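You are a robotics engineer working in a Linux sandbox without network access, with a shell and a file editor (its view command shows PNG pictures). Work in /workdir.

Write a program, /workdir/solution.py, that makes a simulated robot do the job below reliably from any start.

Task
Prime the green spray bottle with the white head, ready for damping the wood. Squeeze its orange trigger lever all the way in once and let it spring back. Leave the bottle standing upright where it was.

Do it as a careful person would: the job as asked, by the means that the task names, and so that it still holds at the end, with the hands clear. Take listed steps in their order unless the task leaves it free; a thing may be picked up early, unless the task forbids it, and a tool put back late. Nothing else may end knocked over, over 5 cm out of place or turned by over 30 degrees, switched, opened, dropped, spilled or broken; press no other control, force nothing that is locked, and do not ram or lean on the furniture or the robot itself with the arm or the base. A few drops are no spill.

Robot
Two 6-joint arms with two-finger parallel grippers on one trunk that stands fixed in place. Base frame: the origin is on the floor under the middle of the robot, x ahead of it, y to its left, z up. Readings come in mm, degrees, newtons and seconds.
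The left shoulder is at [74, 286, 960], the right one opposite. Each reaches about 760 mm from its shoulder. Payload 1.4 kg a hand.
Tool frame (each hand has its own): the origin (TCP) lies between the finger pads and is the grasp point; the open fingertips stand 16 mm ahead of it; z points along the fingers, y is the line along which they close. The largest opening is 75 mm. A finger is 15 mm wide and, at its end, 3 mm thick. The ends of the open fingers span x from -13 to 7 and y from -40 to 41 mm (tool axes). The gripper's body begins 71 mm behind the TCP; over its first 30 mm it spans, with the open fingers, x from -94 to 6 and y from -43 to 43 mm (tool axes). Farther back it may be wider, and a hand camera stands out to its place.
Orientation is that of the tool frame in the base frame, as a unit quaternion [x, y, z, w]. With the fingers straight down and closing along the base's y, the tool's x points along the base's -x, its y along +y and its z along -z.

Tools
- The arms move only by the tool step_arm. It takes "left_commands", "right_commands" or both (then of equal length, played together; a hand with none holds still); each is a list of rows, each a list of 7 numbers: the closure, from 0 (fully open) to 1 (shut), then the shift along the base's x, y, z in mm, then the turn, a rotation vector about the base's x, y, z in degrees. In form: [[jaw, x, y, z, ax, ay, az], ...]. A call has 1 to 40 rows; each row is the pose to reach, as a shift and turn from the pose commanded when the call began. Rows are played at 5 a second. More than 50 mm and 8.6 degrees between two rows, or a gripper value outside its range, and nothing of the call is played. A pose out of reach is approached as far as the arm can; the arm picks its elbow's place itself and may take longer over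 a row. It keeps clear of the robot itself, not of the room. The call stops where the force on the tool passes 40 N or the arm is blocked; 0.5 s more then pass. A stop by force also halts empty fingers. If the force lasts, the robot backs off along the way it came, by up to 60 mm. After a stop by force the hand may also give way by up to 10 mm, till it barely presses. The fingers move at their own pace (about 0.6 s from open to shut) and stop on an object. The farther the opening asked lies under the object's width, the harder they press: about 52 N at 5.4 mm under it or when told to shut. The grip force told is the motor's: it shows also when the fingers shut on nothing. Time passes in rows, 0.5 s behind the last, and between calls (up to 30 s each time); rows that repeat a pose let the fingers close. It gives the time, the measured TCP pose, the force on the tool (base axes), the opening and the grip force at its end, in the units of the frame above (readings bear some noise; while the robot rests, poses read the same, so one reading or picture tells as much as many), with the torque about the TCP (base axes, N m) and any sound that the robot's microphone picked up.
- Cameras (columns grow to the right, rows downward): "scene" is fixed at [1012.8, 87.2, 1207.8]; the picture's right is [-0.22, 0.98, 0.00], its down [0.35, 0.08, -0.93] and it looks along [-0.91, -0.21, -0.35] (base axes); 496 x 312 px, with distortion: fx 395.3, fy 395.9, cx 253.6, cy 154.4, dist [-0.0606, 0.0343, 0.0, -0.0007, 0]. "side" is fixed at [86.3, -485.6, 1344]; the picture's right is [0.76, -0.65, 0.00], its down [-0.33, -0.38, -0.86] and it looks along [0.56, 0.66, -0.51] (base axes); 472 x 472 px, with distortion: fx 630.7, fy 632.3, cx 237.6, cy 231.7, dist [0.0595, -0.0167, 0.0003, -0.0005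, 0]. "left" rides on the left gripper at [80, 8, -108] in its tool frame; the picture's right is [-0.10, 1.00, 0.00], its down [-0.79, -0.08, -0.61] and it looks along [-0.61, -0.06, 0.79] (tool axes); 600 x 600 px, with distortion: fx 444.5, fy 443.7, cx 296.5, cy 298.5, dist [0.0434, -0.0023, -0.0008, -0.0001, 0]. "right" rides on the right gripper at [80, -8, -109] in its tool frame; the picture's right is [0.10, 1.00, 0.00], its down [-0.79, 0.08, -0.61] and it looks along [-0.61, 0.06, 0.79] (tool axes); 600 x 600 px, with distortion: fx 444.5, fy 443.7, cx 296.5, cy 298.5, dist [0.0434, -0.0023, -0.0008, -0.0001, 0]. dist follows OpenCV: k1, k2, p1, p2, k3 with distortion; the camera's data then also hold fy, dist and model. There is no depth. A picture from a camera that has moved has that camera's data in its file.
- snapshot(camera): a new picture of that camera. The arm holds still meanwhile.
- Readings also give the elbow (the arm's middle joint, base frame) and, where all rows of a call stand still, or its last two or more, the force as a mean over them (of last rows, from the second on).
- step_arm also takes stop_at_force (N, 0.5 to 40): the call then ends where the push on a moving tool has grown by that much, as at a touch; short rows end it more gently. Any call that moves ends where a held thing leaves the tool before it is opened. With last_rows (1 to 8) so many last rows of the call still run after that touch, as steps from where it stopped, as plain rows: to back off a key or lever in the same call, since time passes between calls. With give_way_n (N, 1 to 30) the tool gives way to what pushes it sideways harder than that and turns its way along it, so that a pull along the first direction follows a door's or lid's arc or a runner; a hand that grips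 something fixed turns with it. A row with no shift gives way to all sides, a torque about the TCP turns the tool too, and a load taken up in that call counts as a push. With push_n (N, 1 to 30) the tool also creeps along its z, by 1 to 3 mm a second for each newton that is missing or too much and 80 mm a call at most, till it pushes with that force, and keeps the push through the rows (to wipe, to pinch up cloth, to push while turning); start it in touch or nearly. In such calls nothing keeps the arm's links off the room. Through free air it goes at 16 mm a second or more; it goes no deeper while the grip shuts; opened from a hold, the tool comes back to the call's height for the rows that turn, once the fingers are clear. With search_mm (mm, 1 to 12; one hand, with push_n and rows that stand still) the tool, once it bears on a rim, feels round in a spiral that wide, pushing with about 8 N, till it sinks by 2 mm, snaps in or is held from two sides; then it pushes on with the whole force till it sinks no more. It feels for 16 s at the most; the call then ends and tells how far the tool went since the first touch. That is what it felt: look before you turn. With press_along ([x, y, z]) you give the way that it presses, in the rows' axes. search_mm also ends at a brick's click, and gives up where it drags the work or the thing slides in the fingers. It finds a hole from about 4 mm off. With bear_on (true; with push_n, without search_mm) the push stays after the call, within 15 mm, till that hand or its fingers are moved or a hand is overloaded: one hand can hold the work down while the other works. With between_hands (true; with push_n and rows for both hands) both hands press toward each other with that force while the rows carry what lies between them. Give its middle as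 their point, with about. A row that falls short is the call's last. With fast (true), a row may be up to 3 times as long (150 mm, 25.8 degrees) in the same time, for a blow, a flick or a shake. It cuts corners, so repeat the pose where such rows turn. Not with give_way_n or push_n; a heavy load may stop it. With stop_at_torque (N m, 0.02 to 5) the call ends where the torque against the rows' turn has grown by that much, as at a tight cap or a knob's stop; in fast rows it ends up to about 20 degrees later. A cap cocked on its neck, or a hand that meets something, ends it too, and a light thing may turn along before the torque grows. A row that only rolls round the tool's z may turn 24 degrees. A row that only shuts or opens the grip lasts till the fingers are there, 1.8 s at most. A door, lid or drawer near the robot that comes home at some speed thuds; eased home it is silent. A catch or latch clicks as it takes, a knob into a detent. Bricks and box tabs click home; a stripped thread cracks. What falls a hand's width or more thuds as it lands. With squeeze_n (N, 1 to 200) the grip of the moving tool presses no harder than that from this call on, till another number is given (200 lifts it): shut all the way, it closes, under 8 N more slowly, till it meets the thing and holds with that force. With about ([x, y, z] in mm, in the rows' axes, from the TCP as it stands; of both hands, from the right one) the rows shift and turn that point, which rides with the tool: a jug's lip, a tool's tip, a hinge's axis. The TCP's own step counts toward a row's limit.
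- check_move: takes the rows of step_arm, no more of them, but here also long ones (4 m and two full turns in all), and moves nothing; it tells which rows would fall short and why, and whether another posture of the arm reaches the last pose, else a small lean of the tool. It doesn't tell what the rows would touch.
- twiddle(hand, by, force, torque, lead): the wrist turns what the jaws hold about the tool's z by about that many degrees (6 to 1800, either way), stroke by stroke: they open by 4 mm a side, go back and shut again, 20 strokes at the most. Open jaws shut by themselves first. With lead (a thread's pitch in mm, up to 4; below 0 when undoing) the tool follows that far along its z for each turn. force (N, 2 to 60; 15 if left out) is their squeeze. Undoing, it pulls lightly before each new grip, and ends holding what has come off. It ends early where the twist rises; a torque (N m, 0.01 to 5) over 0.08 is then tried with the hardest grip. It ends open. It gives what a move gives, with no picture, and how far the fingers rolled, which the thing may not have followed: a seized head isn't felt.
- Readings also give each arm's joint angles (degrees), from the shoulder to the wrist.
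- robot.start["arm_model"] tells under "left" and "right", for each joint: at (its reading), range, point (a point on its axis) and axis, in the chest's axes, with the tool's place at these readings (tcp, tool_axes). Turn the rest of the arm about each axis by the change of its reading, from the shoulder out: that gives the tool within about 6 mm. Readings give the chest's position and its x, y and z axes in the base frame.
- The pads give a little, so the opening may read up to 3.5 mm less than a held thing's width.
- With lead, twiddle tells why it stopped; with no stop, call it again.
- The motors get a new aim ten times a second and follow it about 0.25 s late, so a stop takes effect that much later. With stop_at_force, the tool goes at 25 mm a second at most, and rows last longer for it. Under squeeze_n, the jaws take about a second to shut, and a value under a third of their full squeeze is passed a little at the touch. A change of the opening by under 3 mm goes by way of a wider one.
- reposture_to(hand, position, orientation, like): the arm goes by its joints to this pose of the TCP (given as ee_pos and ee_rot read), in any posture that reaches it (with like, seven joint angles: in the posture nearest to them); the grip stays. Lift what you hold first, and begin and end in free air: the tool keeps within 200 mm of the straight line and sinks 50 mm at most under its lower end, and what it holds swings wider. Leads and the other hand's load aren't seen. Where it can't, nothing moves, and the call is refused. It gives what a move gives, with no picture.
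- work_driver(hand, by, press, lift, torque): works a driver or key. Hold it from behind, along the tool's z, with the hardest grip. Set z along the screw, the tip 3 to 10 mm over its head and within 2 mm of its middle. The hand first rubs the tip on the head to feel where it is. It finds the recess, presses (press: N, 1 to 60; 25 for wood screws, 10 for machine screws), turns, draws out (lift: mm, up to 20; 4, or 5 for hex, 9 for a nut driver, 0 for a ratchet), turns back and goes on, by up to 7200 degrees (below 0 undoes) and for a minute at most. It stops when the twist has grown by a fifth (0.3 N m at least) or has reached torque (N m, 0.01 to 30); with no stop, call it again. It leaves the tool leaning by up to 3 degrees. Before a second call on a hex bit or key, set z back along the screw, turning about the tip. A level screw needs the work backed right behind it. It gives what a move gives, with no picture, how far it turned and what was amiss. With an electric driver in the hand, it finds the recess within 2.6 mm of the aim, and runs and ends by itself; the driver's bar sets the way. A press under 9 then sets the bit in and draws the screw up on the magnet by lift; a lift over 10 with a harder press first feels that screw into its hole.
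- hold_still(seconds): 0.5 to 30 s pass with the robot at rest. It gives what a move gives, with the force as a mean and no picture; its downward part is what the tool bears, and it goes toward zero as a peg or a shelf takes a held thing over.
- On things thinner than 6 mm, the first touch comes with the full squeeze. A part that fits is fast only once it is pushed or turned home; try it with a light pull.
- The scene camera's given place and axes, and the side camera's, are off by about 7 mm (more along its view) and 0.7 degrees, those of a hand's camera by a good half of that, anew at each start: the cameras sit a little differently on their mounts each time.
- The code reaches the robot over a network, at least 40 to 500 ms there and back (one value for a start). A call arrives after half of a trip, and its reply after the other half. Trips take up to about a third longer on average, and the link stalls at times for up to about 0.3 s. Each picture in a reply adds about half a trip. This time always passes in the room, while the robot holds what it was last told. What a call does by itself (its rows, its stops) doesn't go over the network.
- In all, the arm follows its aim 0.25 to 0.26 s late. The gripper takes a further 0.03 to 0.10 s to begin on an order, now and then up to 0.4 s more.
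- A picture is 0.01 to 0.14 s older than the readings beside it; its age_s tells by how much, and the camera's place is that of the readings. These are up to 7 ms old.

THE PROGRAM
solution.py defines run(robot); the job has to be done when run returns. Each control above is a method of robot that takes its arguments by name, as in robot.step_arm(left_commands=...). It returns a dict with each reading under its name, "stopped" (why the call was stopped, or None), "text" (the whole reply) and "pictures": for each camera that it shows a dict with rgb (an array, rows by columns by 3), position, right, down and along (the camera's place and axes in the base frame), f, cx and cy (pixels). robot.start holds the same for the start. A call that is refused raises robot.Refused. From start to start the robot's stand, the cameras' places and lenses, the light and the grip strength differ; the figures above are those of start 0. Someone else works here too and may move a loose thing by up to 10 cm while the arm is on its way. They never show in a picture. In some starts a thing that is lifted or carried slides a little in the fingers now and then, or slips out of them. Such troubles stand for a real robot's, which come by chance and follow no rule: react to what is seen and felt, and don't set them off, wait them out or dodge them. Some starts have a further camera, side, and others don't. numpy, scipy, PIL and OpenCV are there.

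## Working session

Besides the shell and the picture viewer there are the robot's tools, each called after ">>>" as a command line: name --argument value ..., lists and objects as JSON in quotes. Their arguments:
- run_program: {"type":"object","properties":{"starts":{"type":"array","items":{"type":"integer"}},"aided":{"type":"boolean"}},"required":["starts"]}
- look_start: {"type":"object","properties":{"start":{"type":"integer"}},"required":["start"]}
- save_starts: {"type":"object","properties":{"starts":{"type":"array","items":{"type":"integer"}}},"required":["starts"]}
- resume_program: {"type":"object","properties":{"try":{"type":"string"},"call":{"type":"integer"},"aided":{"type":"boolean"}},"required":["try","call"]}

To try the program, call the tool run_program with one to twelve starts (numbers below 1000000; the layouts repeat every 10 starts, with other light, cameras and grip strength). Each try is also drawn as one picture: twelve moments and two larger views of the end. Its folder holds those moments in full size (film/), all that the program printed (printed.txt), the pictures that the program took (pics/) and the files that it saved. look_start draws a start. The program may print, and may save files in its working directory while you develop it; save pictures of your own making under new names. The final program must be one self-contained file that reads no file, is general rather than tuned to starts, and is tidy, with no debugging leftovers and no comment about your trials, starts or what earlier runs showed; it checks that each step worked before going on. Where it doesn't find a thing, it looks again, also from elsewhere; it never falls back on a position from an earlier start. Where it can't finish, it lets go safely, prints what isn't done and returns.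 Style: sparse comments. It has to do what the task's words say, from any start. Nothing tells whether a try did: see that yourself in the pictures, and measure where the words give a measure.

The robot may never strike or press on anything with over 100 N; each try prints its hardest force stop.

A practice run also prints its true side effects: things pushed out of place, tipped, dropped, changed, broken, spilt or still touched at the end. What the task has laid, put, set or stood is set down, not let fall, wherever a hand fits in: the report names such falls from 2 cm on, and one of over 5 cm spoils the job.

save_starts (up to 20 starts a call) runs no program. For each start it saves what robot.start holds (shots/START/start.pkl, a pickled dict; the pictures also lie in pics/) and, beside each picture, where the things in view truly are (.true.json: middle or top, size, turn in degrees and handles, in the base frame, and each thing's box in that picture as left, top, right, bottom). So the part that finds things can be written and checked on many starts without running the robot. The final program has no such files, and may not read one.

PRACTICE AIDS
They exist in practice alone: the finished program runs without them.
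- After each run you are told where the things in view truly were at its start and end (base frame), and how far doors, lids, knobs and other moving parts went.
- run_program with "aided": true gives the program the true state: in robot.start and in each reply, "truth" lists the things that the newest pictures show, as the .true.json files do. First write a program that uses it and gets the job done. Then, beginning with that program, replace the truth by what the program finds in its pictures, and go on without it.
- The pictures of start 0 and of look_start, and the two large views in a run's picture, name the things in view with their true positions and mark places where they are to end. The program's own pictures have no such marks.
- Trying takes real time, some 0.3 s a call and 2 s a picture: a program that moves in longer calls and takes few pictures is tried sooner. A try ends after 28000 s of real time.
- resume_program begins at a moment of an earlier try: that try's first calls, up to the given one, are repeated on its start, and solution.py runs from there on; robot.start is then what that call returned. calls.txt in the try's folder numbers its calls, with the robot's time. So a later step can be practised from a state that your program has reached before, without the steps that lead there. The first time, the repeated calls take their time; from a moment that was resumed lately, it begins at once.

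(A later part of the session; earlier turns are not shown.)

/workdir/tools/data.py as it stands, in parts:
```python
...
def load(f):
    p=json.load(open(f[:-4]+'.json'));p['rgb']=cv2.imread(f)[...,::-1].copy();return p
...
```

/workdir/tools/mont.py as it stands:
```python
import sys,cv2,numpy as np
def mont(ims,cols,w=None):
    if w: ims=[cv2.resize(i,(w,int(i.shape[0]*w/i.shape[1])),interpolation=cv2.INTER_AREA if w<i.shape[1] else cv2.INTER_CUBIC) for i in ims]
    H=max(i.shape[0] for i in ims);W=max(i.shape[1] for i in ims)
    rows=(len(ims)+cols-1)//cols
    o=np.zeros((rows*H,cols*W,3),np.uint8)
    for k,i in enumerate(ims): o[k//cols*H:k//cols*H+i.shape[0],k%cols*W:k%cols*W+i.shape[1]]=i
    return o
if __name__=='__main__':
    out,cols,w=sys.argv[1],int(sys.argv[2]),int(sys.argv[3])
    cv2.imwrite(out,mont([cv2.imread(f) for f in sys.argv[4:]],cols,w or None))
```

View /tmp/m.png

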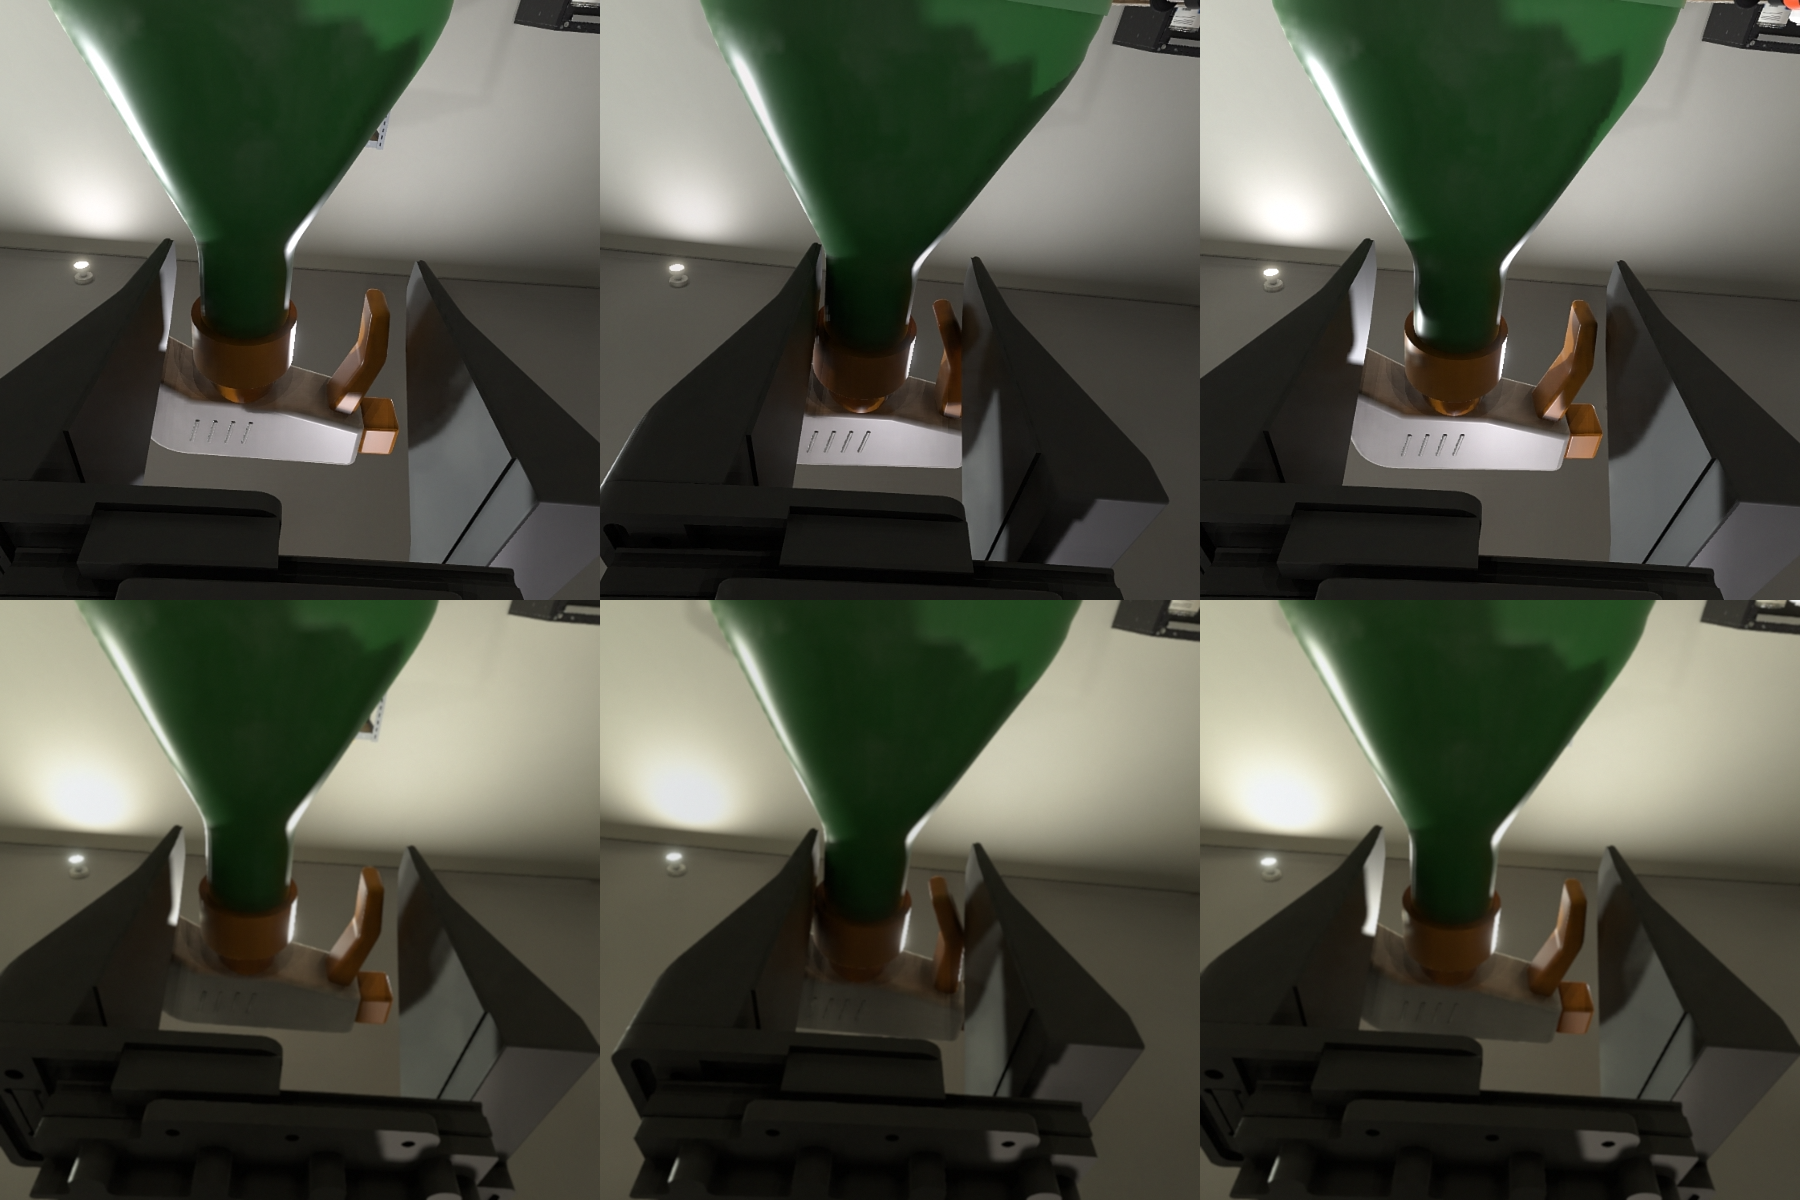

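```bash
cd /workdir && (cat tools/part1.py tools/part2.py tools/dev.py; echo 'PINCH[2] += 7') > solution.py
```

```text
(no output)
```

>>> run_program --starts '[7,12,3]'

```text
start 7: the program ran to its end; ended at 52 s after 22 calls; force stops 0; side effects: none; picture: runs/010_start7/film.png
truly, at the start (base frame, mm): water spray bottle trigger middle [665.0, -11.0, 980.0], turned to -0.0 degrees (shut 0.0, open 20.0); water spray bottle middle [665.0, -42.0, 912.0], turned -90.0 degrees
truly, at the end (base frame, mm): water spray bottle trigger middle [658.0, -13.0, 980.0], turned to -0.0 degrees (shut 0.0, open 20.0); water spray bottle middle [663.0, -43.0, 912.0], turned -82.0 degrees; right long clamp screw handle middle [906.0, -127.0, 852.0], turned to -0.0 degrees (shut -3024.0, open 1080.0); left long clamp screw handle middle [901.0, 182.0, 852.0], turned to 0.0 degrees (shut -3888.0, open 216.0); pine scrap middle [840.0, -330.0, 809.0], turned -20.0 degrees
truly, parts that move: water spray bottle trigger turns from 0 (shut) to 20 (open) degrees: -0 at the start, -0 to 20 on the way, -0 at the end; right long clamp screw handle turns from -3024 (shut) to 1080 (open) degrees: -0 at the start, -0 to -0 on the way, -0 at the end; left long clamp screw handle turns from -3888 (shut) to 216 (open) degrees: 0 at the start, 0 to 0 on the way, 0 at the end; right long clamp clutch tab turns from 0 (shut) to 9 (open) degrees: -0 at the start, -0 to -0 on the way, -0 at the end; right long clamp sliding jaw slides from 68 (shut) to 1000 (open) mm: 871.4 at the start, 871.4 to 871.4 on the way, 871.4 at the end; left long clamp clutch tab turns from 0 (shut) to 9 (open) degrees: -0 at the start, -0 to -0 on the way, -0 at the end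; left long clamp sliding jaw slides from 68 (shut) to 1000 (open) mm: 876.5 at the start, 876.5 to 876.5 on the way, 876.5 at the end; left long clamp swivel pad slides from -27 (shut) to 2 (open) mm: 0 at the start, 0 to 0 on the way, 0 at the end
Done: the trigger went all the way in once and sprang back; the bottle stands.

start 12: the program ran to its end; ended at 51 s after 24 calls; force stops 0; side effects: none; picture: runs/010_start12/film.png
truly, at the start (base frame, mm): water spray bottle trigger middle [565.0, -11.0, 980.0], turned to -0.0 degrees (shut 0.0, open 20.0); water spray bottle middle [565.0, -42.0, 912.0], turned -90.0 degrees
truly, at the end (base frame, mm): water spray bottle trigger middle [565.0, -10.0, 980.0], turned to -0.0 degrees (shut 0.0, open 20.0); water spray bottle middle [565.0, -41.0, 912.0], turned -90.0 degrees; right long clamp screw handle middle [806.0, -127.0, 852.0], turned to -0.0 degrees (shut -3024.0, open 1080.0); left long clamp screw handle middle [801.0, 182.0, 852.0], turned to 0.0 degrees (shut -3888.0, open 216.0); right long clamp clutch tab middle [850.0, -177.0, 853.0], turned to -0.0 degrees (shut 0.0, open 9.0)
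truly, parts that move: water spray bottle trigger turns from 0 (shut) to 20 (open) degrees: -0 at the start, -0 to 20 on the way, -0 at the end; right long clamp screw handle turns from -3024 (shut) to 1080 (open) degrees: -0 at the start, -0 to -0 on the way, -0 at the end; right long clamp clutch tab turns from 0 (shut) to 9 (open) degrees: -0 at the start, -0 to -0 on the way, -0 at the end; left long clamp screw handle turns from -3888 (shut) to 216 (open) degrees: 0 at the start, 0 to 0 on the way, 0 at the end; right long clamp sliding jaw slides from 68 (shut) to 1000 (open) mm: 871.4 at the start, 871.4 to 871.4 on the way, 871.4 at the end; right long clamp swivel pad slides from -21 (shut) to 8 (open) mm: -0 at the start, -0 to -0 on the way, -0 at the end; left long clamp sliding jaw slides from 68 (shut) to 1000 (open) mm: 876.5 at the start, 876.5 to 876.5 on the way, 876.5 at the end; left long clamp swivel pad slides from -27 (shut) to 2 (open) mm: 0 at the start, 0 to 0 on the way, 0 at the end
Done: the trigger went all the way in once and sprang back; the bottle stands.

start 3: the program ran to its end; ended at 66 s after 26 calls; force stops 0; side effects: none; picture: runs/010_start3/film.png
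truly, at the start (base frame, mm): water spray bottle trigger middle [565.0, -61.0, 980.0], turned to -0.0 degrees (shut 0.0, open 20.0); water spray bottle middle [565.0, -92.0, 912.0], turned -90.0 degrees
truly, at the end (base frame, mm): water spray bottle trigger middle [561.0, -61.0, 980.0], turned to -0.0 degrees (shut 0.0, open 20.0); water spray bottle middle [564.0, -92.0, 912.0], turned -84.0 degrees; left long clamp screw handle middle [801.0, 132.0, 852.0], turned to 0.0 degrees (shut -3888.0, open 216.0); pine scrap middle [740.0, -380.0, 809.0], turned -20.0 degrees
truly, parts that move: water spray bottle trigger turns from 0 (shut) to 20 (open) degrees: -0 at the start, -0 to 20 on the way, -0 at the end; right long clamp screw handle turns from -3024 (shut) to 1080 (open) degrees: -0 at the start, -0 to -0 on the way, -0 at the end; left long clamp screw handle turns from -3888 (shut) to 216 (open) degrees: 0 at the start, 0 to 0 on the way, 0 at the end; right long clamp clutch tab turns from 0 (shut) to 9 (open) degrees: -0 at the start, -0 to -0 on the way, -0 at the end; right long clamp sliding jaw slides from 68 (shut) to 1000 (open) mm: 871.4 at the start, 871.4 to 871.4 on the way, 871.4 at the end; right long clamp swivel pad slides from -21 (shut) to 8 (open) mm: -0 at the start, -0 to -0 on the way, -0 at the end; near cross clamp sliding jaw slides from 68 (shut) to 1000 (open) mm: 458.2 at the start, 458.2 to 458.2 on the way, 458.2 at the end
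Done: the trigger went all the way in once and sprang back; the bottle stands.
```

```bash
cd /workdir && for s in 7 12 3; do echo == $s; tail -n 12 runs/010_start$s/log.txt; done; f=(); for s in 7 12 3; do f+=($(ls runs/010_start$s/pics/*_right.png | tail -n 4 | head -n 3)); done; python tools/mont.py /tmp/m.png 3 500 ${f[@]}; (cat tools/part1.py tools/part2.py tools/dev.py; echo 'PINCH[2] -= 5') > solution.py
```

```text
== 7
   move right [638.4 -35.2 972.5] err [ 0.6 -0.7  0.1] [-0.  -0.1 -0.5] [ 32.4  43.5   0.   93.  -46.9 122.4   4.1]
look gap 15.3 up 0.7 side -0.8 edge -12.3 askew [-0.5 -0.3 -0.2] match 0.74 [654.7 -50.  985.6] [90.1 -2.4  4.8]
   move right [652.  -33.5 972.7] err [-0.9  0.9  0.1] [-0.1  0.2  0.1] [ 31.8  45.8   0.   88.6 -44.5 121.8   4.1]
look gap 5.2 up 1.1 side 0.6 edge -3.3 askew [-1.2 -0.1  0.4] match 0.85 [658.1 -49.9 985.1] [89.6 -3.5  5.4]
   move right [655.5 -33.2 971.4] err [-0.4  1.  -1.2] [-0.2  0.  -0. ] [ 31.6  46.5   0.   87.5 -44.1 121.5   4.1]
look gap 2.6 up -0.1 side 1.0 edge -2.4 askew [-1.3 -0.1  0.1] match 0.79 [659.1 -50.1 985. ] [89.9 -3.3  5.4]
   jaws [657.  -37.6 970.2] 52.5 22.1 None
lever 21.4
   jaws [656.8 -34.4 968.9] 75.1 0.1 None
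lever -0.4
   move right [527.1 -33.7 968.2] err [ 0.3  1.8 -1.6] [ 0.2  0.1 -0.2] [ 41.1  28.6   0.  119.9 -57.9 130.9   4.3]
look gap 119.4 up -8.7 side 18.5 edge -110.2 askew [-0.6  0.4 -8.4] match 0.78 [651.3 -50.  989.2] [98.6 -1.5  4.8]
== 12
   move right [546.3 -34.2 945.8] err [-0.5  0.7  2.5] [ 0.1 -0.4  0.1] [ 40.6  36.2   0.  114.6 -61.3 133.3  -1.6]
look gap 26.5 up 2.2 side -1.8 edge -20.2 askew [ 0.1 -0.4  0.2] match 0.66 [573.1 -48.  958.9] [87.1  0.3 -1.4]
   move right [562.7 -33.1 942.7] err [ 0.3  0.2 -0.8] [-0.1 -0.  -0.2] [ 39.4  38.8   0.  110.7 -59.9 132.4  -1.6]
look gap 11.7 up -2.1 side 1.5 edge -12.0 askew [ 0.2 -0.4 -0.1] match 0.77 [574.6 -49.3 960.2] [87.1  1.  -1.5]
   move right [576.2 -36.3 942.7] err [-0.5 -1.  -0. ] [0. 0. 0.] [ 38.   40.1   0.  108.1 -58.7 130.9  -1.7]
look gap -1.6 up -2.6 side -1.4 edge -1.3 askew [ 0.3 -0.4 -0.8] match 0.78 [575.2 -48.8 960.7] [87.8  2.  -1.6]
   jaws [576.3 -37.5 940.6] 52.6 18.1 None
lever 20.7
   jaws [577.2 -35.9 940.4] 75.1 0.0 None
lever 0.0
   move right [446.3 -27.5 938.1] err [-1.1  1.4 -2.2] [ 0.5 -0.  -0. ] [ 52.1  28.3   0.  132.1 -70.4 145.1  -1.3]
look gap 126.9 up -2.7 side 5.0 edge -110.6 askew [ 0.7 -0.1 -0.8] match 0.78 [573.4 -51.5 956.4] [87.7 -1.8 -1.9]
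== 3
   move right [563.5 -85.1 964.2] err [0.  0.1 0.1] [-0.1  0.  -0.1] [ 32.7  29.8   0.  119.8 -59.6 123.3  -0.5]
look gap 4.8 up 0.0 side 1.0 edge -4.0 askew [-0.  -0.  -1.9] match 0.74 [ 569.6 -100.3  979.3] [91.3  1.4 -0.5]
   move right [568.7 -85.8 963.9] err [ 0.4  0.2 -0.3] [-0.   0.   0.2] [ 32.2  30.4   0.  118.7 -59.1 122.7  -0.5]
look gap 3.5 up -0.2 side 0.2 edge -3.2 askew [-0.8 -0.  -0.7] match 0.78 [ 573.2 -100.6  979.1] [90.2  0.4  0.3]
   move right [572.3 -86.3 963.5] err [-0.1 -0.3 -0.4] [-0.1  0.   0.1] [ 31.9  30.9   0.  118.  -58.8 122.3  -0.5]
look gap 1.9 up -0.8 side 0.4 edge -2.4 askew [-0.2 -0.  -3.2] match 0.75 [ 575.9 -100.9  979.4] [92.8  3.6 -0.5]
   jaws [573.8 -90.2 961. ] 52.0 18.2 None
lever 21.2
   jaws [573.7 -86.7 961.3] 75.0 0.2 None
lever 0.1
   move right [442.7 -85.9 964.7] err [-1.   1.2  2.7] [ 0.8 -0.3 -0.5] [ 44.8  14.7   0.  144.2 -68.9 135.1  -0.7]
look gap 114.7 up 0.8 side 13.5 edge -96.7 askew [-0.1 -0.  -7.9] match 0.81 [561.  -98.3 979.2] [97.6 -2.2 -0.3]
```

View /tmp/m.png

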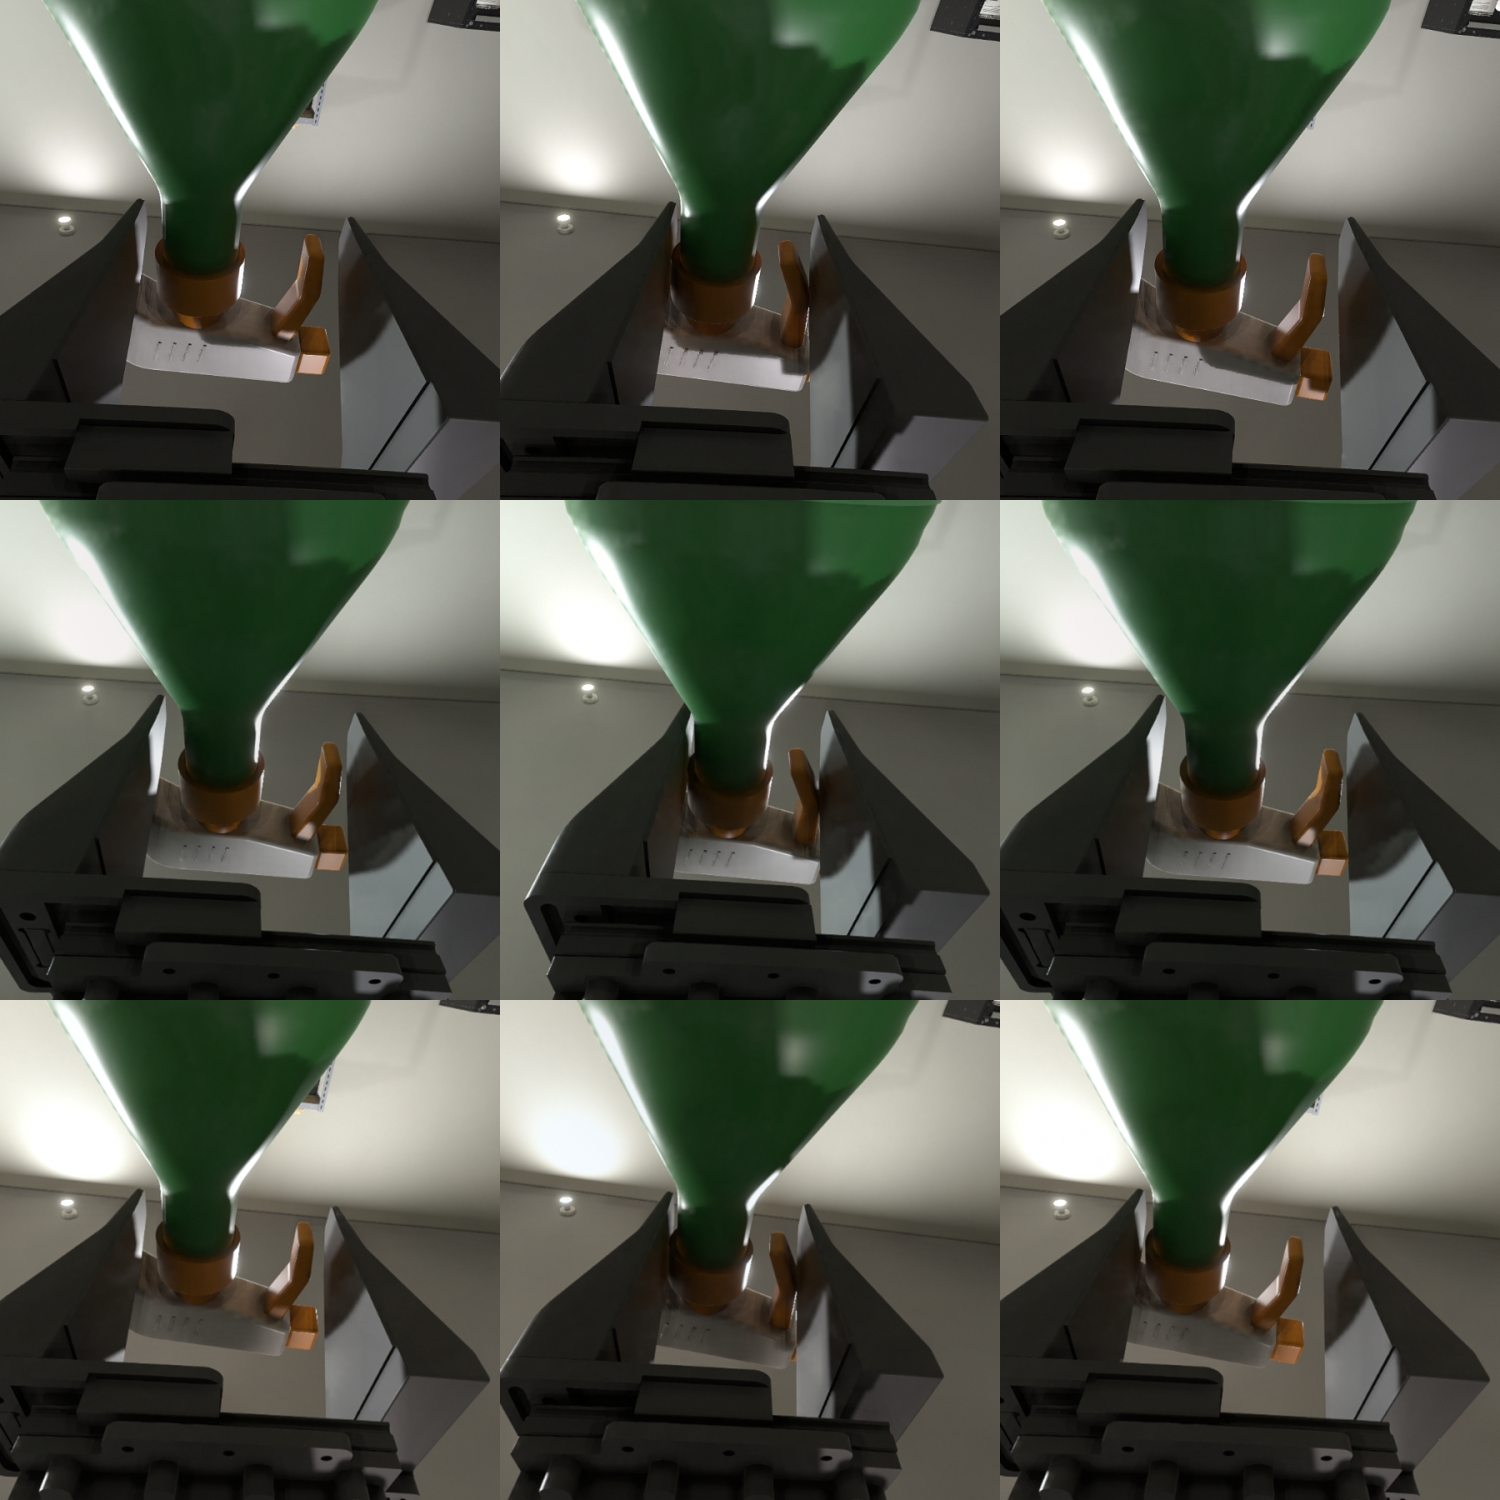

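>>> run_program --starts '[7,12,3]'

```text
start 7: the program ran to its end; ended at 208 s after 73 calls; force stops 0; side effects: mister was pushed out of place; picture: runs/011_start7/film.png
truly, at the start (base frame, mm): water spray bottle trigger middle [665.0, -11.0, 980.0], turned to -0.0 degrees (shut 0.0, open 20.0); water spray bottle middle [665.0, -42.0, 912.0], turned -90.0 degrees
truly, at the end (base frame, mm): water spray bottle trigger middle [713.0, -2.0, 980.0], turned to -0.0 degrees (shut 0.0, open 20.0); water spray bottle middle [691.0, -23.0, 912.0], turned -135.0 degrees; left long clamp screw handle middle [901.0, 182.0, 852.0], turned to 0.0 degrees (shut -3888.0, open 216.0); right long clamp screw handle middle [906.0, -127.0, 852.0], turned to -0.0 degrees (shut -3024.0, open 1080.0); left long clamp clutch tab middle [939.0, 217.0, 853.0], turned to -0.0 degrees (shut 0.0, open 9.0); left long clamp sliding jaw middle [954.0, 234.0, 853.0], slid to 876.5 (shut 68.0, open 1000.0); left long clamp swivel pad middle [1008.0, 176.0, 852.0], slid to 0.0 (shut -27.0, open 2.0)
truly, parts that move: water spray bottle trigger turns from 0 (shut) to 20 (open) degrees: -0 at the start, -0 to 20 on the way, -0 at the end; right long clamp screw handle turns from -3024 (shut) to 1080 (open) degrees: -0 at the start, -0 to -0 on the way, -0 at the end; left long clamp screw handle turns from -3888 (shut) to 216 (open) degrees: 0 at the start, 0 to 0 on the way, 0 at the end; right long clamp clutch tab turns from 0 (shut) to 9 (open) degrees: -0 at the start, -0 to -0 on the way, -0 at the end; right long clamp sliding jaw slides from 68 (shut) to 1000 (open) mm: 871.4 at the start, 871.4 to 871.4 on the way, 871.4 at the end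; left long clamp clutch tab turns from 0 (shut) to 9 (open) degrees: -0 at the start, -0 to -0 on the way, -0 at the end; left long clamp sliding jaw slides from 68 (shut) to 1000 (open) mm: 876.5 at the start, 876.5 to 876.5 on the way, 876.5 at the end; left long clamp swivel pad slides from -27 (shut) to 2 (open) mm: 0 at the start, 0 to 0 on the way, 0 at the end
Setback: the trigger did not go all the way in (opening 41 mm).
Setback: the trigger did not go all the way in (opening 30 mm).
Setback: the trigger did not go all the way in (opening 42 mm).
Done: the trigger went all the way in once and sprang back; the bottle stands.

start 12: the program ran to its end; ended at 50 s after 22 calls; force stops 0; side effects: none; picture: runs/011_start12/film.png
truly, at the start (base frame, mm): water spray bottle trigger middle [565.0, -11.0, 980.0], turned to -0.0 degrees (shut 0.0, open 20.0); water spray bottle middle [565.0, -42.0, 912.0], turned -90.0 degrees
truly, at the end (base frame, mm): water spray bottle trigger middle [563.0, -2.0, 980.0], turned to -0.0 degrees (shut 0.0, open 20.0); water spray bottle middle [564.0, -33.0, 912.0], turned -89.0 degrees; right long clamp screw handle middle [806.0, -127.0, 852.0], turned to -0.0 degrees (shut -3024.0, open 1080.0); left long clamp screw handle middle [801.0, 182.0, 852.0], turned to 0.0 degrees (shut -3888.0, open 216.0); right long clamp clutch tab middle [850.0, -177.0, 853.0], turned to -0.0 degrees (shut 0.0, open 9.0)
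truly, parts that move: water spray bottle trigger turns from 0 (shut) to 20 (open) degrees: -0 at the start, -0 to 20 on the way, -0 at the end; right long clamp screw handle turns from -3024 (shut) to 1080 (open) degrees: -0 at the start, -0 to -0 on the way, -0 at the end; left long clamp screw handle turns from -3888 (shut) to 216 (open) degrees: 0 at the start, 0 to 0 on the way, 0 at the end; right long clamp clutch tab turns from 0 (shut) to 9 (open) degrees: -0 at the start, -0 to -0 on the way, -0 at the end; right long clamp sliding jaw slides from 68 (shut) to 1000 (open) mm: 871.4 at the start, 871.4 to 871.4 on the way, 871.4 at the end; right long clamp swivel pad slides from -21 (shut) to 8 (open) mm: -0 at the start, -0 to -0 on the way, -0 at the end; left long clamp sliding jaw slides from 68 (shut) to 1000 (open) mm: 876.5 at the start, 876.5 to 876.5 on the way, 876.5 at the end; left long clamp swivel pad slides from -27 (shut) to 2 (open) mm: 0 at the start, 0 to 0 on the way, 0 at the end
Done: the trigger went all the way in once and sprang back; the bottle stands.

start 3: the program ran to its end; ended at 149 s after 51 calls; force stops 0; side effects: none; picture: runs/011_start3/film.png
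truly, at the start (base frame, mm): water spray bottle trigger middle [565.0, -61.0, 980.0], turned to -0.0 degrees (shut 0.0, open 20.0); water spray bottle middle [565.0, -92.0, 912.0], turned -90.0 degrees
truly, at the end (base frame, mm): water spray bottle trigger middle [582.0, -52.0, 980.0], turned to -0.0 degrees (shut 0.0, open 20.0); water spray bottle middle [573.0, -81.0, 912.0], turned -107.0 degrees; right long clamp screw handle middle [806.0, -177.0, 852.0], turned to -0.0 degrees (shut -3024.0, open 1080.0); left long clamp screw handle middle [801.0, 132.0, 852.0], turned to 0.0 degrees (shut -3888.0, open 216.0)
truly, parts that move: water spray bottle trigger turns from 0 (shut) to 20 (open) degrees: -0 at the start, -0 to 20 on the way, -0 at the end; right long clamp screw handle turns from -3024 (shut) to 1080 (open) degrees: -0 at the start, -0 to -0 on the way, -0 at the end; left long clamp screw handle turns from -3888 (shut) to 216 (open) degrees: 0 at the start, 0 to 0 on the way, 0 at the end; right long clamp clutch tab turns from 0 (shut) to 9 (open) degrees: -0 at the start, -0 to -0 on the way, -0 at the end; right long clamp sliding jaw slides from 68 (shut) to 1000 (open) mm: 871.4 at the start, 871.4 to 871.4 on the way, 871.4 at the end; right long clamp swivel pad slides from -21 (shut) to 8 (open) mm: -0 at the start, -0 to -0 on the way, -0 at the end; near cross clamp sliding jaw slides from 68 (shut) to 1000 (open) mm: 458.2 at the start, 458.2 to 458.2 on the way, 458.2 at the end; left long clamp sliding jaw slides from 68 (shut) to 1000 (open) mm: 876.5 at the start, 876.5 to 876.5 on the way, 876.5 at the end
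Setback: the trigger did not go all the way in (opening 30 mm).
Setback: the bottle stands differently now.
Setback: the bottle stands differently now.
Done: the trigger went all the way in once and sprang back; the bottle stands.
```

```bash
cd /workdir && for s in 7 12 3; do echo == $s; grep -v "move" runs/011_start$s/log.txt; done; python - <<'E'
import pickle,numpy as np
s=pickle.load(open('shots/0/start.pkl','rb'))
m=s['arm_model']['right']
for k,v in m.items(): print(k,v)
E
cat tools/kin.py; ls runs/011_start7/pics/*right.png runs/011_start3/pics/*right.png runs/011_start12/pics/*right.png
```

```text
== 7
mount [-1.9  0.1  5.   0.1  0.3  0.1] 1.7
look gap 155.6 up -10.7 side 6.8 edge -143.0 askew [-3.8 14.2 -0.9] match 0.83 [655.8 -53.1 989. ] [91.2 -0.9  4.6]
look gap 101.8 up 2.2 side -3.5 edge -84.3 askew [ 0.1  6.2 -0.9] match 0.92 [655.8 -51.2 989. ] [92.  -0.5  4.5]
look gap 56.5 up 3.4 side -0.8 edge -44.7 askew [ 0.2 -0.1  2.1] match 0.66 [654.2 -51.2 987. ] [90.1 -2.2  4.8]
look gap 31.9 up 2.2 side 0.3 edge -25.0 askew [-0.1  0.1  0.3] match 0.61 [654.4 -51.2 986.1] [90.1 -2.4  4.8]
look gap 14.9 up 0.5 side 0.4 edge -12.1 askew [ 0.   0.1 -0.5] match 0.69 [654.3 -50.8 985.6] [90.3 -2.1  4.7]
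look gap 1.5 up 1.7 side -0.5 edge 0.4 askew [-0.6  0.1  0.6] match 0.80 [654.6 -50.6 984.5] [89.2 -3.8  5.3]
   jaws [653.6 -38.4 956.6] 41.4 20.5 None
   jaws [654.  -38.1 957.2] 75.1 0.1 None
mount [ 2.   0.3 -2.5  0.1  0.1 -0.2] 0.6
look gap 165.0 up 0.0 side 10.9 edge -140.2 askew [ 7.2 12.9 -2.6] match 0.82 [667.9 -49.8 979.2] [78.2  1.  -3.9]
look gap 112.0 up 5.8 side -6.3 edge -89.4 askew [ 0.5  6.5 -0.5] match 0.84 [671.4 -45.3 979.5] [78.3  0.2 -3.3]
look gap 60.0 up 1.2 side -11.6 edge -49.7 askew [-1.1  0.6  4.3] match 0.78 [670.4 -41.6 978.9] [73.9 -3.8 -3.1]
look gap 30.7 up 0.7 side -1.4 edge -25.4 askew [ 0.1 -0.1  0. ] match 0.67 [669.2 -39.2 979.2] [74.  -2.9 -3.1]
look gap 14.4 up 0.7 side -1.3 edge -11.6 askew [ 0.1 -0.1 -0.1] match 0.54 [669.7 -38.  979.3] [74.1 -2.6 -2.9]
look gap 2.0 up 0.0 side -0.8 edge -1.7 askew [ 2.  -0.7 -1. ] match 0.60 [669.7 -37.1 979.4] [74.9 -2.3 -4.8]
   jaws [668.8 -29.2 949. ] 29.9 15.4 stopped in row 10 (left hand): the held thing left the tool; the commanded pose is now the measured one
   jaws [669.6 -28.2 949.4] 74.6 0.0 None
look gap 163.7 up -16.4 side 3.7 edge -155.5 askew [10.2 12.1 -1.1] match 0.83 [672.1 -37.9 981.7] [62.9  0.7 -3.2]
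look gap 109.5 up 7.3 side -2.4 edge -85.8 askew [ 2.9  5.7 -0.5] match 0.84 [673.3 -37.1 981.4] [62.8  0.8 -2.5]
look gap 57.9 up 2.6 side -6.3 edge -46.6 askew [-0.6  0.3  2.6] match 0.86 [673.  -31.5 980.4] [60.5  0.1 -2.3]
look gap 30.2 up 0.7 side -6.2 edge -24.9 askew [-0.2 -0.   0.3] match 0.65 [674.1 -28.1 979.4] [60.3  0.2 -2.1]
look gap 29.4 up 0.0 side -0.6 edge -25.0 askew [0.  0.2 0.2] match 0.68 [673.4 -27.6 979.5] [60.1  0.1 -2.2]
look gap 14.4 up 0.8 side -0.4 edge -11.4 askew [0.  0.2 0.1] match 0.67 [673.7 -27.6 979.5] [60.1  0.2 -2.1]
look gap 1.8 up 0.4 side -0.2 edge -1.2 askew [-0.1  0.2 -0.6] match 0.71 [674.5 -28.2 979.8] [60.7  0.5 -1.9]
   jaws [676.7 -18.6 948.9] 41.8 20.6 None
   jaws [676.4 -19.4 949.3] 74.9 0.0 None
look gap 157.6 up -14.8 side 11.2 edge -148.7 askew [11.6 10.9 -1.8] match 0.85 [675.8 -30.8 983.5] [50.7  0.9 -2.4]
look gap 102.0 up 9.0 side -3.5 edge -77.7 askew [3.6 5.  2.6] match 0.80 [674.8 -28.5 981. ] [47.8  0.8 -1.3]
look gap 53.7 up 1.8 side -3.5 edge -43.8 askew [-0.3  0.2  2. ] match 0.90 [674.7 -25.8 979.3] [46.   0.3 -1.4]
look gap 30.3 up 2.7 side -2.5 edge -23.0 askew [-0.3 -0.4 -0.2] match 0.81 [676.2 -24.6 979. ] [46.2  0.4 -1.3]
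look gap 15.2 up -0.6 side -3.0 edge -13.5 askew [ 0.  -0.2 -1. ] match 0.81 [677.5 -24.1 979.2] [46.8  0.6 -1.2]
look gap -0.7 up -0.6 side 0.4 edge 0.1 askew [-0.  -0.2 -0.3] match 0.80 [678.4 -23.6 979.6] [46.1  0.7 -1.1]
   jaws [686.  -17.  950.8] 49.7 19.7 None
lever 20.3
   jaws [686.8 -15.8 949.5] 75.1 0.0 None
lever 0.2
look gap 126.1 up -9.6 side -2.4 edge -116.8 askew [-0.   0.9  3.6] match 0.90 [674.9 -23.2 980.4] [42.2 -0.2 -1.4]
== 12
mount [ 1.5 -2.9 -1.1  0.1  0.2  1.3] 1.6
look gap 190.2 up 22.2 side -14.4 edge -139.5 askew [ 4.8 14.4  2.1] match 0.88 [570.1 -57.7 960.6] [87.5  1.6 -3.7]
look gap 143.9 up -5.8 side 1.9 edge -128.1 askew [-0.8 11.3 -2.4] match 0.64 [573.8 -56.5 960.7] [89.   1.6 -3.3]
look gap 93.0 up 5.1 side -1.7 edge -73.9 askew [-0.2  4.7 -0.1] match 0.69 [573.6 -53.6 957.9] [88.9  2.6 -2.7]
look gap 52.1 up 1.0 side -4.7 edge -43.3 askew [-1.  -0.1  2.2] match 0.67 [575.  -50.8 957.7] [87.   0.5 -1.6]
look gap 28.9 up -0.6 side -1.9 edge -25.1 askew [ 0.  -0.1 -0.7] match 0.68 [575.1 -49.7 959.2] [87.4  1.3 -1.7]
look gap 14.2 up -1.3 side 0.9 edge -13.4 askew [ 0.2  0.1 -1.3] match 0.79 [575.5 -48.8 960.4] [87.8  1.8 -1.8]
look gap -1.5 up -2.6 side -0.5 edge -1.3 askew [ 0.1  0.1 -1.7] match 0.74 [575.6 -48.2 961. ] [88.3  2.5 -1.8]
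   jaws [579.8 -45.4 928.5] 44.7 17.1 None
lever 20.6
   jaws [578.  -33.5 927.1] 75.1 0.2 None
lever 0.4
look gap 127.1 up -1.0 side 0.8 edge -109.1 askew [ 0.2  0.4 -2.5] match 0.77 [573.8 -42.9 956.5] [89.5 -1.4 -1.9]
== 3
mount [ 0.4  1.9 -3.8 -0.1 -0.5 -1. ] 1.7
look gap 158.8 up 6.0 side 0.1 edge -128.9 askew [ 0.9 14.6 -2.2] match 0.72 [561.  -96.7 979.5] [92.  -0.  -0.5]
look gap 112.7 up -8.0 side 1.0 edge -103.8 askew [-3.6  7.6 -1.3] match 0.75 [561.9 -99.2 976.5] [93.1 -3.   0.9]
look gap 59.7 up 3.4 side -0.3 edge -47.3 askew [ 0.9 -0.2  4.4] match 0.75 [561.9 -99.8 978.5] [88.6 -4.7  0.4]
look gap 32.6 up 1.8 side 0.2 edge -25.9 askew [ 0.6 -0.2 -0.2] match 0.86 [ 561.5 -100.   978.2] [88.9 -3.6  0.2]
look gap 16.0 up 0.4 side 1.1 edge -13.2 askew [ 1.1 -0.3 -1.6] match 0.74 [561.4 -99.6 978.4] [90.1 -1.  -0.5]
look gap 1.0 up 0.7 side 0.3 edge -0.2 askew [ 1.4 -0.5 -1.5] match 0.77 [561.7 -99.6 978.2] [90.2 -0.8 -0.5]
   jaws [560.7 -89.7 946.5] 43.7 8.3 None
lever 20.2
   jaws [560.9 -90.3 946.4] 29.5 34.9 stopped in row 4 (right hand): the held thing left the tool; the commanded pose is now the measured one
lever None
   jaws [560.9 -89.9 946.3] 75.0 0.0 None
mount [-3.4  1.2  6.1 -0.   0.2 -1. ] 3.3
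look gap 9.1 up -17.5 side 141.9 edge -25.2 askew [ 16.5  13.9 -71.3] match 0.66 [ 576.3  -88.4 1006.8] [74.9 -6.7 -5.3]
look gap 7.2 up -3.5 side 155.0 edge -9.7 askew [ 13.4   8.6 -72.6] match 0.61 [ 565.5 -101.9  983.5] [73.6 -3.  -1.4]
look gap 156.9 up -12.9 side 15.5 edge -146.3 askew [ 5.6 13.8 -1.7] match 0.86 [562.6 -98.2 989.2] [76.4 -0.3 -2.3]
look gap 105.3 up 10.9 side -3.4 edge -78.6 askew [ 0.2  5.7 -3.1] match 0.78 [565.5 -95.3 987.1] [78.9 -1.9 -1.7]
look gap 55.5 up 0.4 side -7.0 edge -46.8 askew [-0.3  0.   5.8] match 0.65 [563.1 -93.4 986.5] [73.3 -4.1 -2.2]
look gap 29.4 up 0.7 side 2.0 edge -24.3 askew [ 2.5 -0.9 -0.6] match 0.66 [562.7 -93.2 987. ] [74.1 -4.3 -4.9]
look gap 14.1 up 1.2 side 0.1 edge -10.7 askew [ 2.3 -1.1 -2.1] match 0.70 [563.8 -93.5 986.8] [75.7 -2.7 -4.3]
look gap 1.6 up 2.6 side 0.0 edge 1.3 askew [ 1.4 -1.  -1.3] match 0.55 [563.8 -93.7 985.4] [74.7 -4.4 -4. ]
   jaws [564.8 -83.2 958.3] 48.5 17.9 None
lever 20.2
   jaws [566.4 -79.5 958.2] 74.9 0.0 None
lever -0.3
look gap 130.9 up -6.9 side 4.6 edge -118.2 askew [ 0.9  0.1 -2.8] match 0.70 [562.5 -93.4 989.3] [76.  -3.1 -2.4]
at [27.56, 9.51, 0.0, 90.62, 80.6, 89.71, 27.26]
range [[-148.0, 173.0], [-88.0, 118.0], [0.0, 0.0], [2.0, 175.0], [-88.0, 88.0], [2.0, 178.0], [-118.0, 118.0]]
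point [[60.0, -300.0, -40.9], [77.7, -290.7, 0.0], [77.7, -290.7, 0.0], [116.4, -270.6, 260.4], [339.6, -154.1, 276.4], [373.7, -136.3, 201.9], [338.2, -154.6, 167.1]]
axis [[0.0, 0.0, 1.0], [-0.4626, 0.8866, 0.0], [0.0, 0.0, 0.0], [-0.4626, 0.8866, 0.0], [-0.4626, 0.8866, 0.0], [-0.8865, -0.4626, 0.0127], [-0.0136, -0.0014, -0.9999]]
slides [False, False, False, False, False, False, False]
tcp [292.5, -155.0, 36.7]
tool_axes [[-0.9999, -0.0051, 0.0136], [-0.0051, 1.0, -0.0013], [-0.0136, -0.0014, -0.9999]]
import pickle,numpy as np
from scipy.spatial.transform import Rotation as Rot
from scipy.optimize import least_squares
d=pickle.load(open('shots/0/start.pkl','rb'))
chest=np.array(d['chest position'])
def fk(m,q,links=False):
    R=np.eye(3);t=np.zeros(3);pts=[]
    for a,p,q0,qi in zip(m['axis'],m['point'],m['at'],q):
        a=np.array(a);p=np.array(p)
        pts.append(R@p+t+chest)
        r=Rot.from_rotvec(a*np.radians(qi-q0)).as_matrix()
        t=t+R@(p-r@p);R=R@r
    out=R@np.array(m['tcp'])+t+chest,R@np.array(m['tool_axes']).T
    return out+(np.array(pts),) if links else out
J=[0,1,3,4,5,6]
def ik(m,p,R,q0=None):
    rg=np.array(m['range'])[J]
    def full(x):
        q=np.zeros(7);q[J]=x;return q
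    def f(x):
        a,b=fk(m,full(x));return np.r_[a-p,Rot.from_matrix(b@R.T).as_rotvec()*200]
    r=least_squares(f,np.array(m['at'] if q0 is None else q0)[J]*[1,1,1,0,1,1],bounds=(rg[:,0],rg[:,1]))
    return full(r.x),np.linalg.norm(r.fun)
def ori(yaw,up):
    R0=np.array([[0,0,1],[0,1,0],[-1,0,0]],float)
    return Rot.from_euler('z',yaw,degrees=True).as_matrix()@Rot.from_euler('y',-up,degrees=True).as_matrix()@R0
if __name__=='__main__':
    np.set_printoptions(precision=0,suppress=True,linewidth=200)
    for h in('right','left'):
      for up in (0,15):
        for p in [(345,-80),(445,-80),(565,-80),(445,-30),(665,-30),(765,-30),(445,70),(665,70)]:
            m=d['arm_model'][h]
            q,e=ik(m,np.array([*p,965.]),ori(0,up))
            print(h,up,p,q,round(e,1),fk(m,q,1)[2][4],fk(m,q,1)[2][5])
runs/011_start12/pics/000_right.png
runs/011_start12/pics/005_right.png
runs/011_start12/pics/007_right.png
runs/011_start12/pics/010_right.png
runs/011_start12/pics/012_right.png
runs/011_start12/pics/015_right.png
runs/011_start12/pics/017_right.png
runs/011_start12/pics/020_right.png
runs/011_start12/pics/023_right.png
runs/011_start12/pics/025_right.png
runs/011_start12/pics/028_right.png
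runs/011_start3/pics/000_right.png
runs/011_start3/pics/005_right.png
runs/011_start3/pics/008_right.png
runs/011_start3/pics/010_right.png
runs/011_start3/pics/013_right.png
runs/011_start3/pics/016_right.png
runs/011_start3/pics/018_right.png
runs/011_start3/pics/021_right.png
runs/011_start3/pics/023_right.png
runs/011_start7/pics/000_right.png
runs/011_start7/pics/005_right.png
runs/011_start7/pics/007_right.png
runs/011_start7/pics/010_right.png
runs/011_start7/pics/013_right.png
runs/011_start7/pics/015_right.png
runs/011_start7/pics/018_right.png
```

```bash
cd /workdir && sed -n 14,45p runs/011_start3/log.txt; echo; grep move runs/011_start7/log.txt | sed -n 8,24p;  python tools/mont.py /tmp/m.png 3 500 runs/011_start3/pics/018_right.png runs/011_start3/pics/021_right.png runs/011_start3/pics/023_right.png runs/011_start12/pics/020_right.png runs/011_start12/pics/023_right.png runs/011_start12/pics/025_right.png
```

```text
look gap 1.0 up 0.7 side 0.3 edge -0.2 askew [ 1.4 -0.5 -1.5] match 0.77 [561.7 -99.6 978.2] [90.2 -0.8 -0.5]
   jaws [560.7 -89.7 946.5] 43.7 8.3 None
lever 20.2
   jaws [560.9 -90.3 946.4] 29.5 34.9 stopped in row 4 (right hand): the held thing left the tool; the commanded pose is now the measured one
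lever None
   jaws [560.9 -89.9 946.3] 75.0 0.0 None
   move right [427.8 -83.8 949.4] err [-3.2  1.7  1.7] [ 0.3 -0.2  0. ] [ 47.7  16.9   0.  145.9 -72.  139.6  -0.3]
   move right [ 320.4 -303.3 1018. ] err [-1.3 -3.2  1.3] [-0.5 -0.2  0.1] [-0.5  7.4  0.  88.1 84.4 90.1 -0.7]
   move left [606.4  62.5 953.2] err [-23.2  26.5  12.9] [5.2 3.1 8. ] [ 10.1  70.5   0.   17.9  60.1  23.9 -52.4]
mount [-3.4  1.2  6.1 -0.   0.2 -1. ] 3.3
look gap 9.1 up -17.5 side 141.9 edge -25.2 askew [ 16.5  13.9 -71.3] match 0.66 [ 576.3  -88.4 1006.8] [74.9 -6.7 -5.3]
   move left [600.2  77.6 956.7] err [  -0.2 -106.8  -41.3] [0.1 1.6 0.4] [  8.6  68.6   0.   20.4  63.3  23.1 -54.7]
   move left [ 277.1  299.6 1011.1] err [ 6.1 -0.3 -6.2] [-0.2 -0.7 -0.2] [ -0.1  -3.1   0.  100.4  81.6  89.5  -0.7]
   move left [605.3  62.8 951.3] err [5.4 1.6 1.5] [-0.1 -0.6  0.3] [  9.2  64.5   0.   33.7  48.7  17.9 -56.2]
look gap 7.2 up -3.5 side 155.0 edge -9.7 askew [ 13.4   8.6 -72.6] match 0.61 [ 565.5 -101.9  983.5] [73.6 -3.  -1.4]
   move left [601.4  84.3 950.9] err [  -2.3 -104.1  -33.8] [0.3 2.  0. ] [  7.   70.4   0.   20.8  64.   16.8 -62.8]
   move left [ 275.5  299.9 1024. ] err [4.5 0.  6.7] [ 0.3 -0.9 -1.5] [ 0.4 -3.3  0.  97.5 84.4 90.1 -1.4]
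   move left [415.8 -33.4 948.2] err [ 1.1  1.7 -2. ] [-0.5 -0.1 -0.1] [ 54.3  16.3   0.  125.8 -33.4 127.7  11.8]
look gap 156.9 up -12.9 side 15.5 edge -146.3 askew [ 5.6 13.8 -1.7] match 0.86 [562.6 -98.2 989.2] [76.4 -0.3 -2.3]
   move left [463.3 -64.4 970.7] err [ 2.4 -4.7  9. ] [-0.4 -0.7 -0.3] [ 52.6  26.2   0.  116.2 -45.2 128.3   6.8]
look gap 105.3 up 10.9 side -3.4 edge -78.6 askew [ 0.2  5.7 -3.1] match 0.78 [565.5 -95.3 987.1] [78.9 -1.9 -1.7]
   move left [511.  -70.5 959.8] err [ 0.6 -0.1  0. ] [ 0.  -0.   0.2] [ 49.6  37.4   0.  107.6 -55.  128.8   1.3]
look gap 55.5 up 0.4 side -7.0 edge -46.8 askew [-0.3  0.   5.8] match 0.65 [563.1 -93.4 986.5] [73.3 -4.1 -2.2]
   move left [537.6 -70.5 959.7] err [0.7 0.4 0.4] [ 0.  -0.2  0.1] [ 45.4  39.    0.  104.8 -54.1 118.9   0.8]
look gap 29.4 up 0.7 side 2.0 edge -24.3 askew [ 2.5 -0.9 -0.6] match 0.66 [562.7 -93.2 987. ] [74.1 -4.3 -4.9]
   move left [552.4 -77.2 960.2] err [-0.  -0.3  1.1] [-0.2 -0.2  0. ] [ 44.7  41.7   0.  100.1 -52.3 118.3   0.8]
look gap 14.1 up 1.2 side 0.1 edge -10.7 askew [ 2.3 -1.1 -2.1] match 0.70 [563.8 -93.5 986.8] [75.7 -2.7 -4.3]
   move left [564.8 -80.1 960.4] err [0.2 0.3 0.2] [-0.1 -0.1 -0.1] [ 43.9  43.5   0.   96.6 -50.7 117.4   0.7]
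look gap 1.6 up 2.6 side 0.0 edge 1.3 askew [ 1.4 -1.  -1.3] match 0.55 [563.8 -93.7 985.4] [74.7 -4.4 -4. ]
   jaws [564.8 -83.2 958.3] 48.5 17.9 None
lever 20.2
   jaws [566.4 -79.5 958.2] 74.9 0.0 None

   move right [522.5 -31.6 955. ] err [-1.5  5.1 -3.3] [0.1 0.1 0.9] [ 41.8  30.4   0.  121.  -60.6 131.6   4.4]
   move right [ 256.4 -300.1 1038.3] err [ 2.6 -0.1  1.2] [-0.9 -1.8 -0.6] [ 0.5 -7.4  0.  97.8 87.5 91.   1. ]
   move left [510.2   7.1 950.5] err [1.3 0.9 2.9] [-0.2 -0.8 -0.5] [ 40.2  23.    0.  116.9 -34.1 115.4   6.7]
   move left [562.2 -15.4 957.8] err [ 5.3 -1.6  6.6] [-0.3 -0.9  0.1] [ 38.8  34.    0.  106.1 -42.8 116.4   7.4]
   move left [612.3 -22.8 953.1] err [-0.1 -3.   1.4] [ 0.  0. -0.] [ 36.3  44.9   0.   95.  -49.6 114.4   3.3]
   move left [642.1 -18.8 952.4] err [0.7 0.3 0.9] [-0.1 -0.   0. ] [ 32.7  48.5   0.   88.7 -47.2 106.6   2. ]
   move left [658.2 -22.  952.5] err [ 0.4 -0.1  0.8] [-0.  -0.1 -0. ] [ 32.1  51.5   0.   83.  -44.5 106.    2. ]
   move left [669.9 -25.  951.5] err [-1.7 -0.5 -1. ] [ 0.1 -0.  -0.1] [ 31.6  53.9   0.   78.3 -42.4 105.5   2. ]
   move left [543.    9.2 949.6] err [-2.2 -0.5 -0.9] [ 0.1 -0.1 -0.1] [ 36.5  32.4   0.  119.4 -61.4 109.5   2.3]
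   move left [ 259.3  303.  1020.8] err [-0.1  3.   3.3] [ 0.3 -0.1  0.7] [ -0.9  -5.7   0.  100.7  85.   89.8  -0.1]
   move left [532.7  51.2 937.3] err [-0.2  1.7 -3.7] [0.2 0.4 0.7] [ 27.8  22.2   0.  121.1 -37.7  90.   -0.3]
   move left [580.2  23.5 961.2] err [ 4.3 -2.4  7.3] [ 0.1 -1.  -0.3] [ 27.8  30.9   0.  110.7 -45.2  90.1   2.6]
   move left [625.3   3.9 955.7] err [0.3 1.2 1.9] [-0.2 -0.   0.3] [ 27.7  42.6   0.   99.1 -51.8  90.8   2.7]
   move left [650.7  -6.2 952.9] err [-0.4 -2.7  0. ] [-0.1 -0.1  0.1] [ 26.6  47.9   0.   89.8 -47.9  87.2   2.1]
   move left [653.6  -1.2 952.1] err [-0.2 -0.3  0.2] [ 0.1  0.1 -0. ] [ 25.8  48.    0.   89.6 -47.4  86.1   2. ]
   move left [666.9  -8.4 952.9] err [-0.9  0.3  0.8] [0. 0. 0.] [ 25.8  50.8   0.   83.9 -44.5  86.1   2. ]
   move left [678.6 -15.1 952.7] err [-0.2 -0.3 -0.2] [-0.1  0.  -0.1] [ 25.9  53.6   0.   78.5 -42.   86.1   2. ]
```

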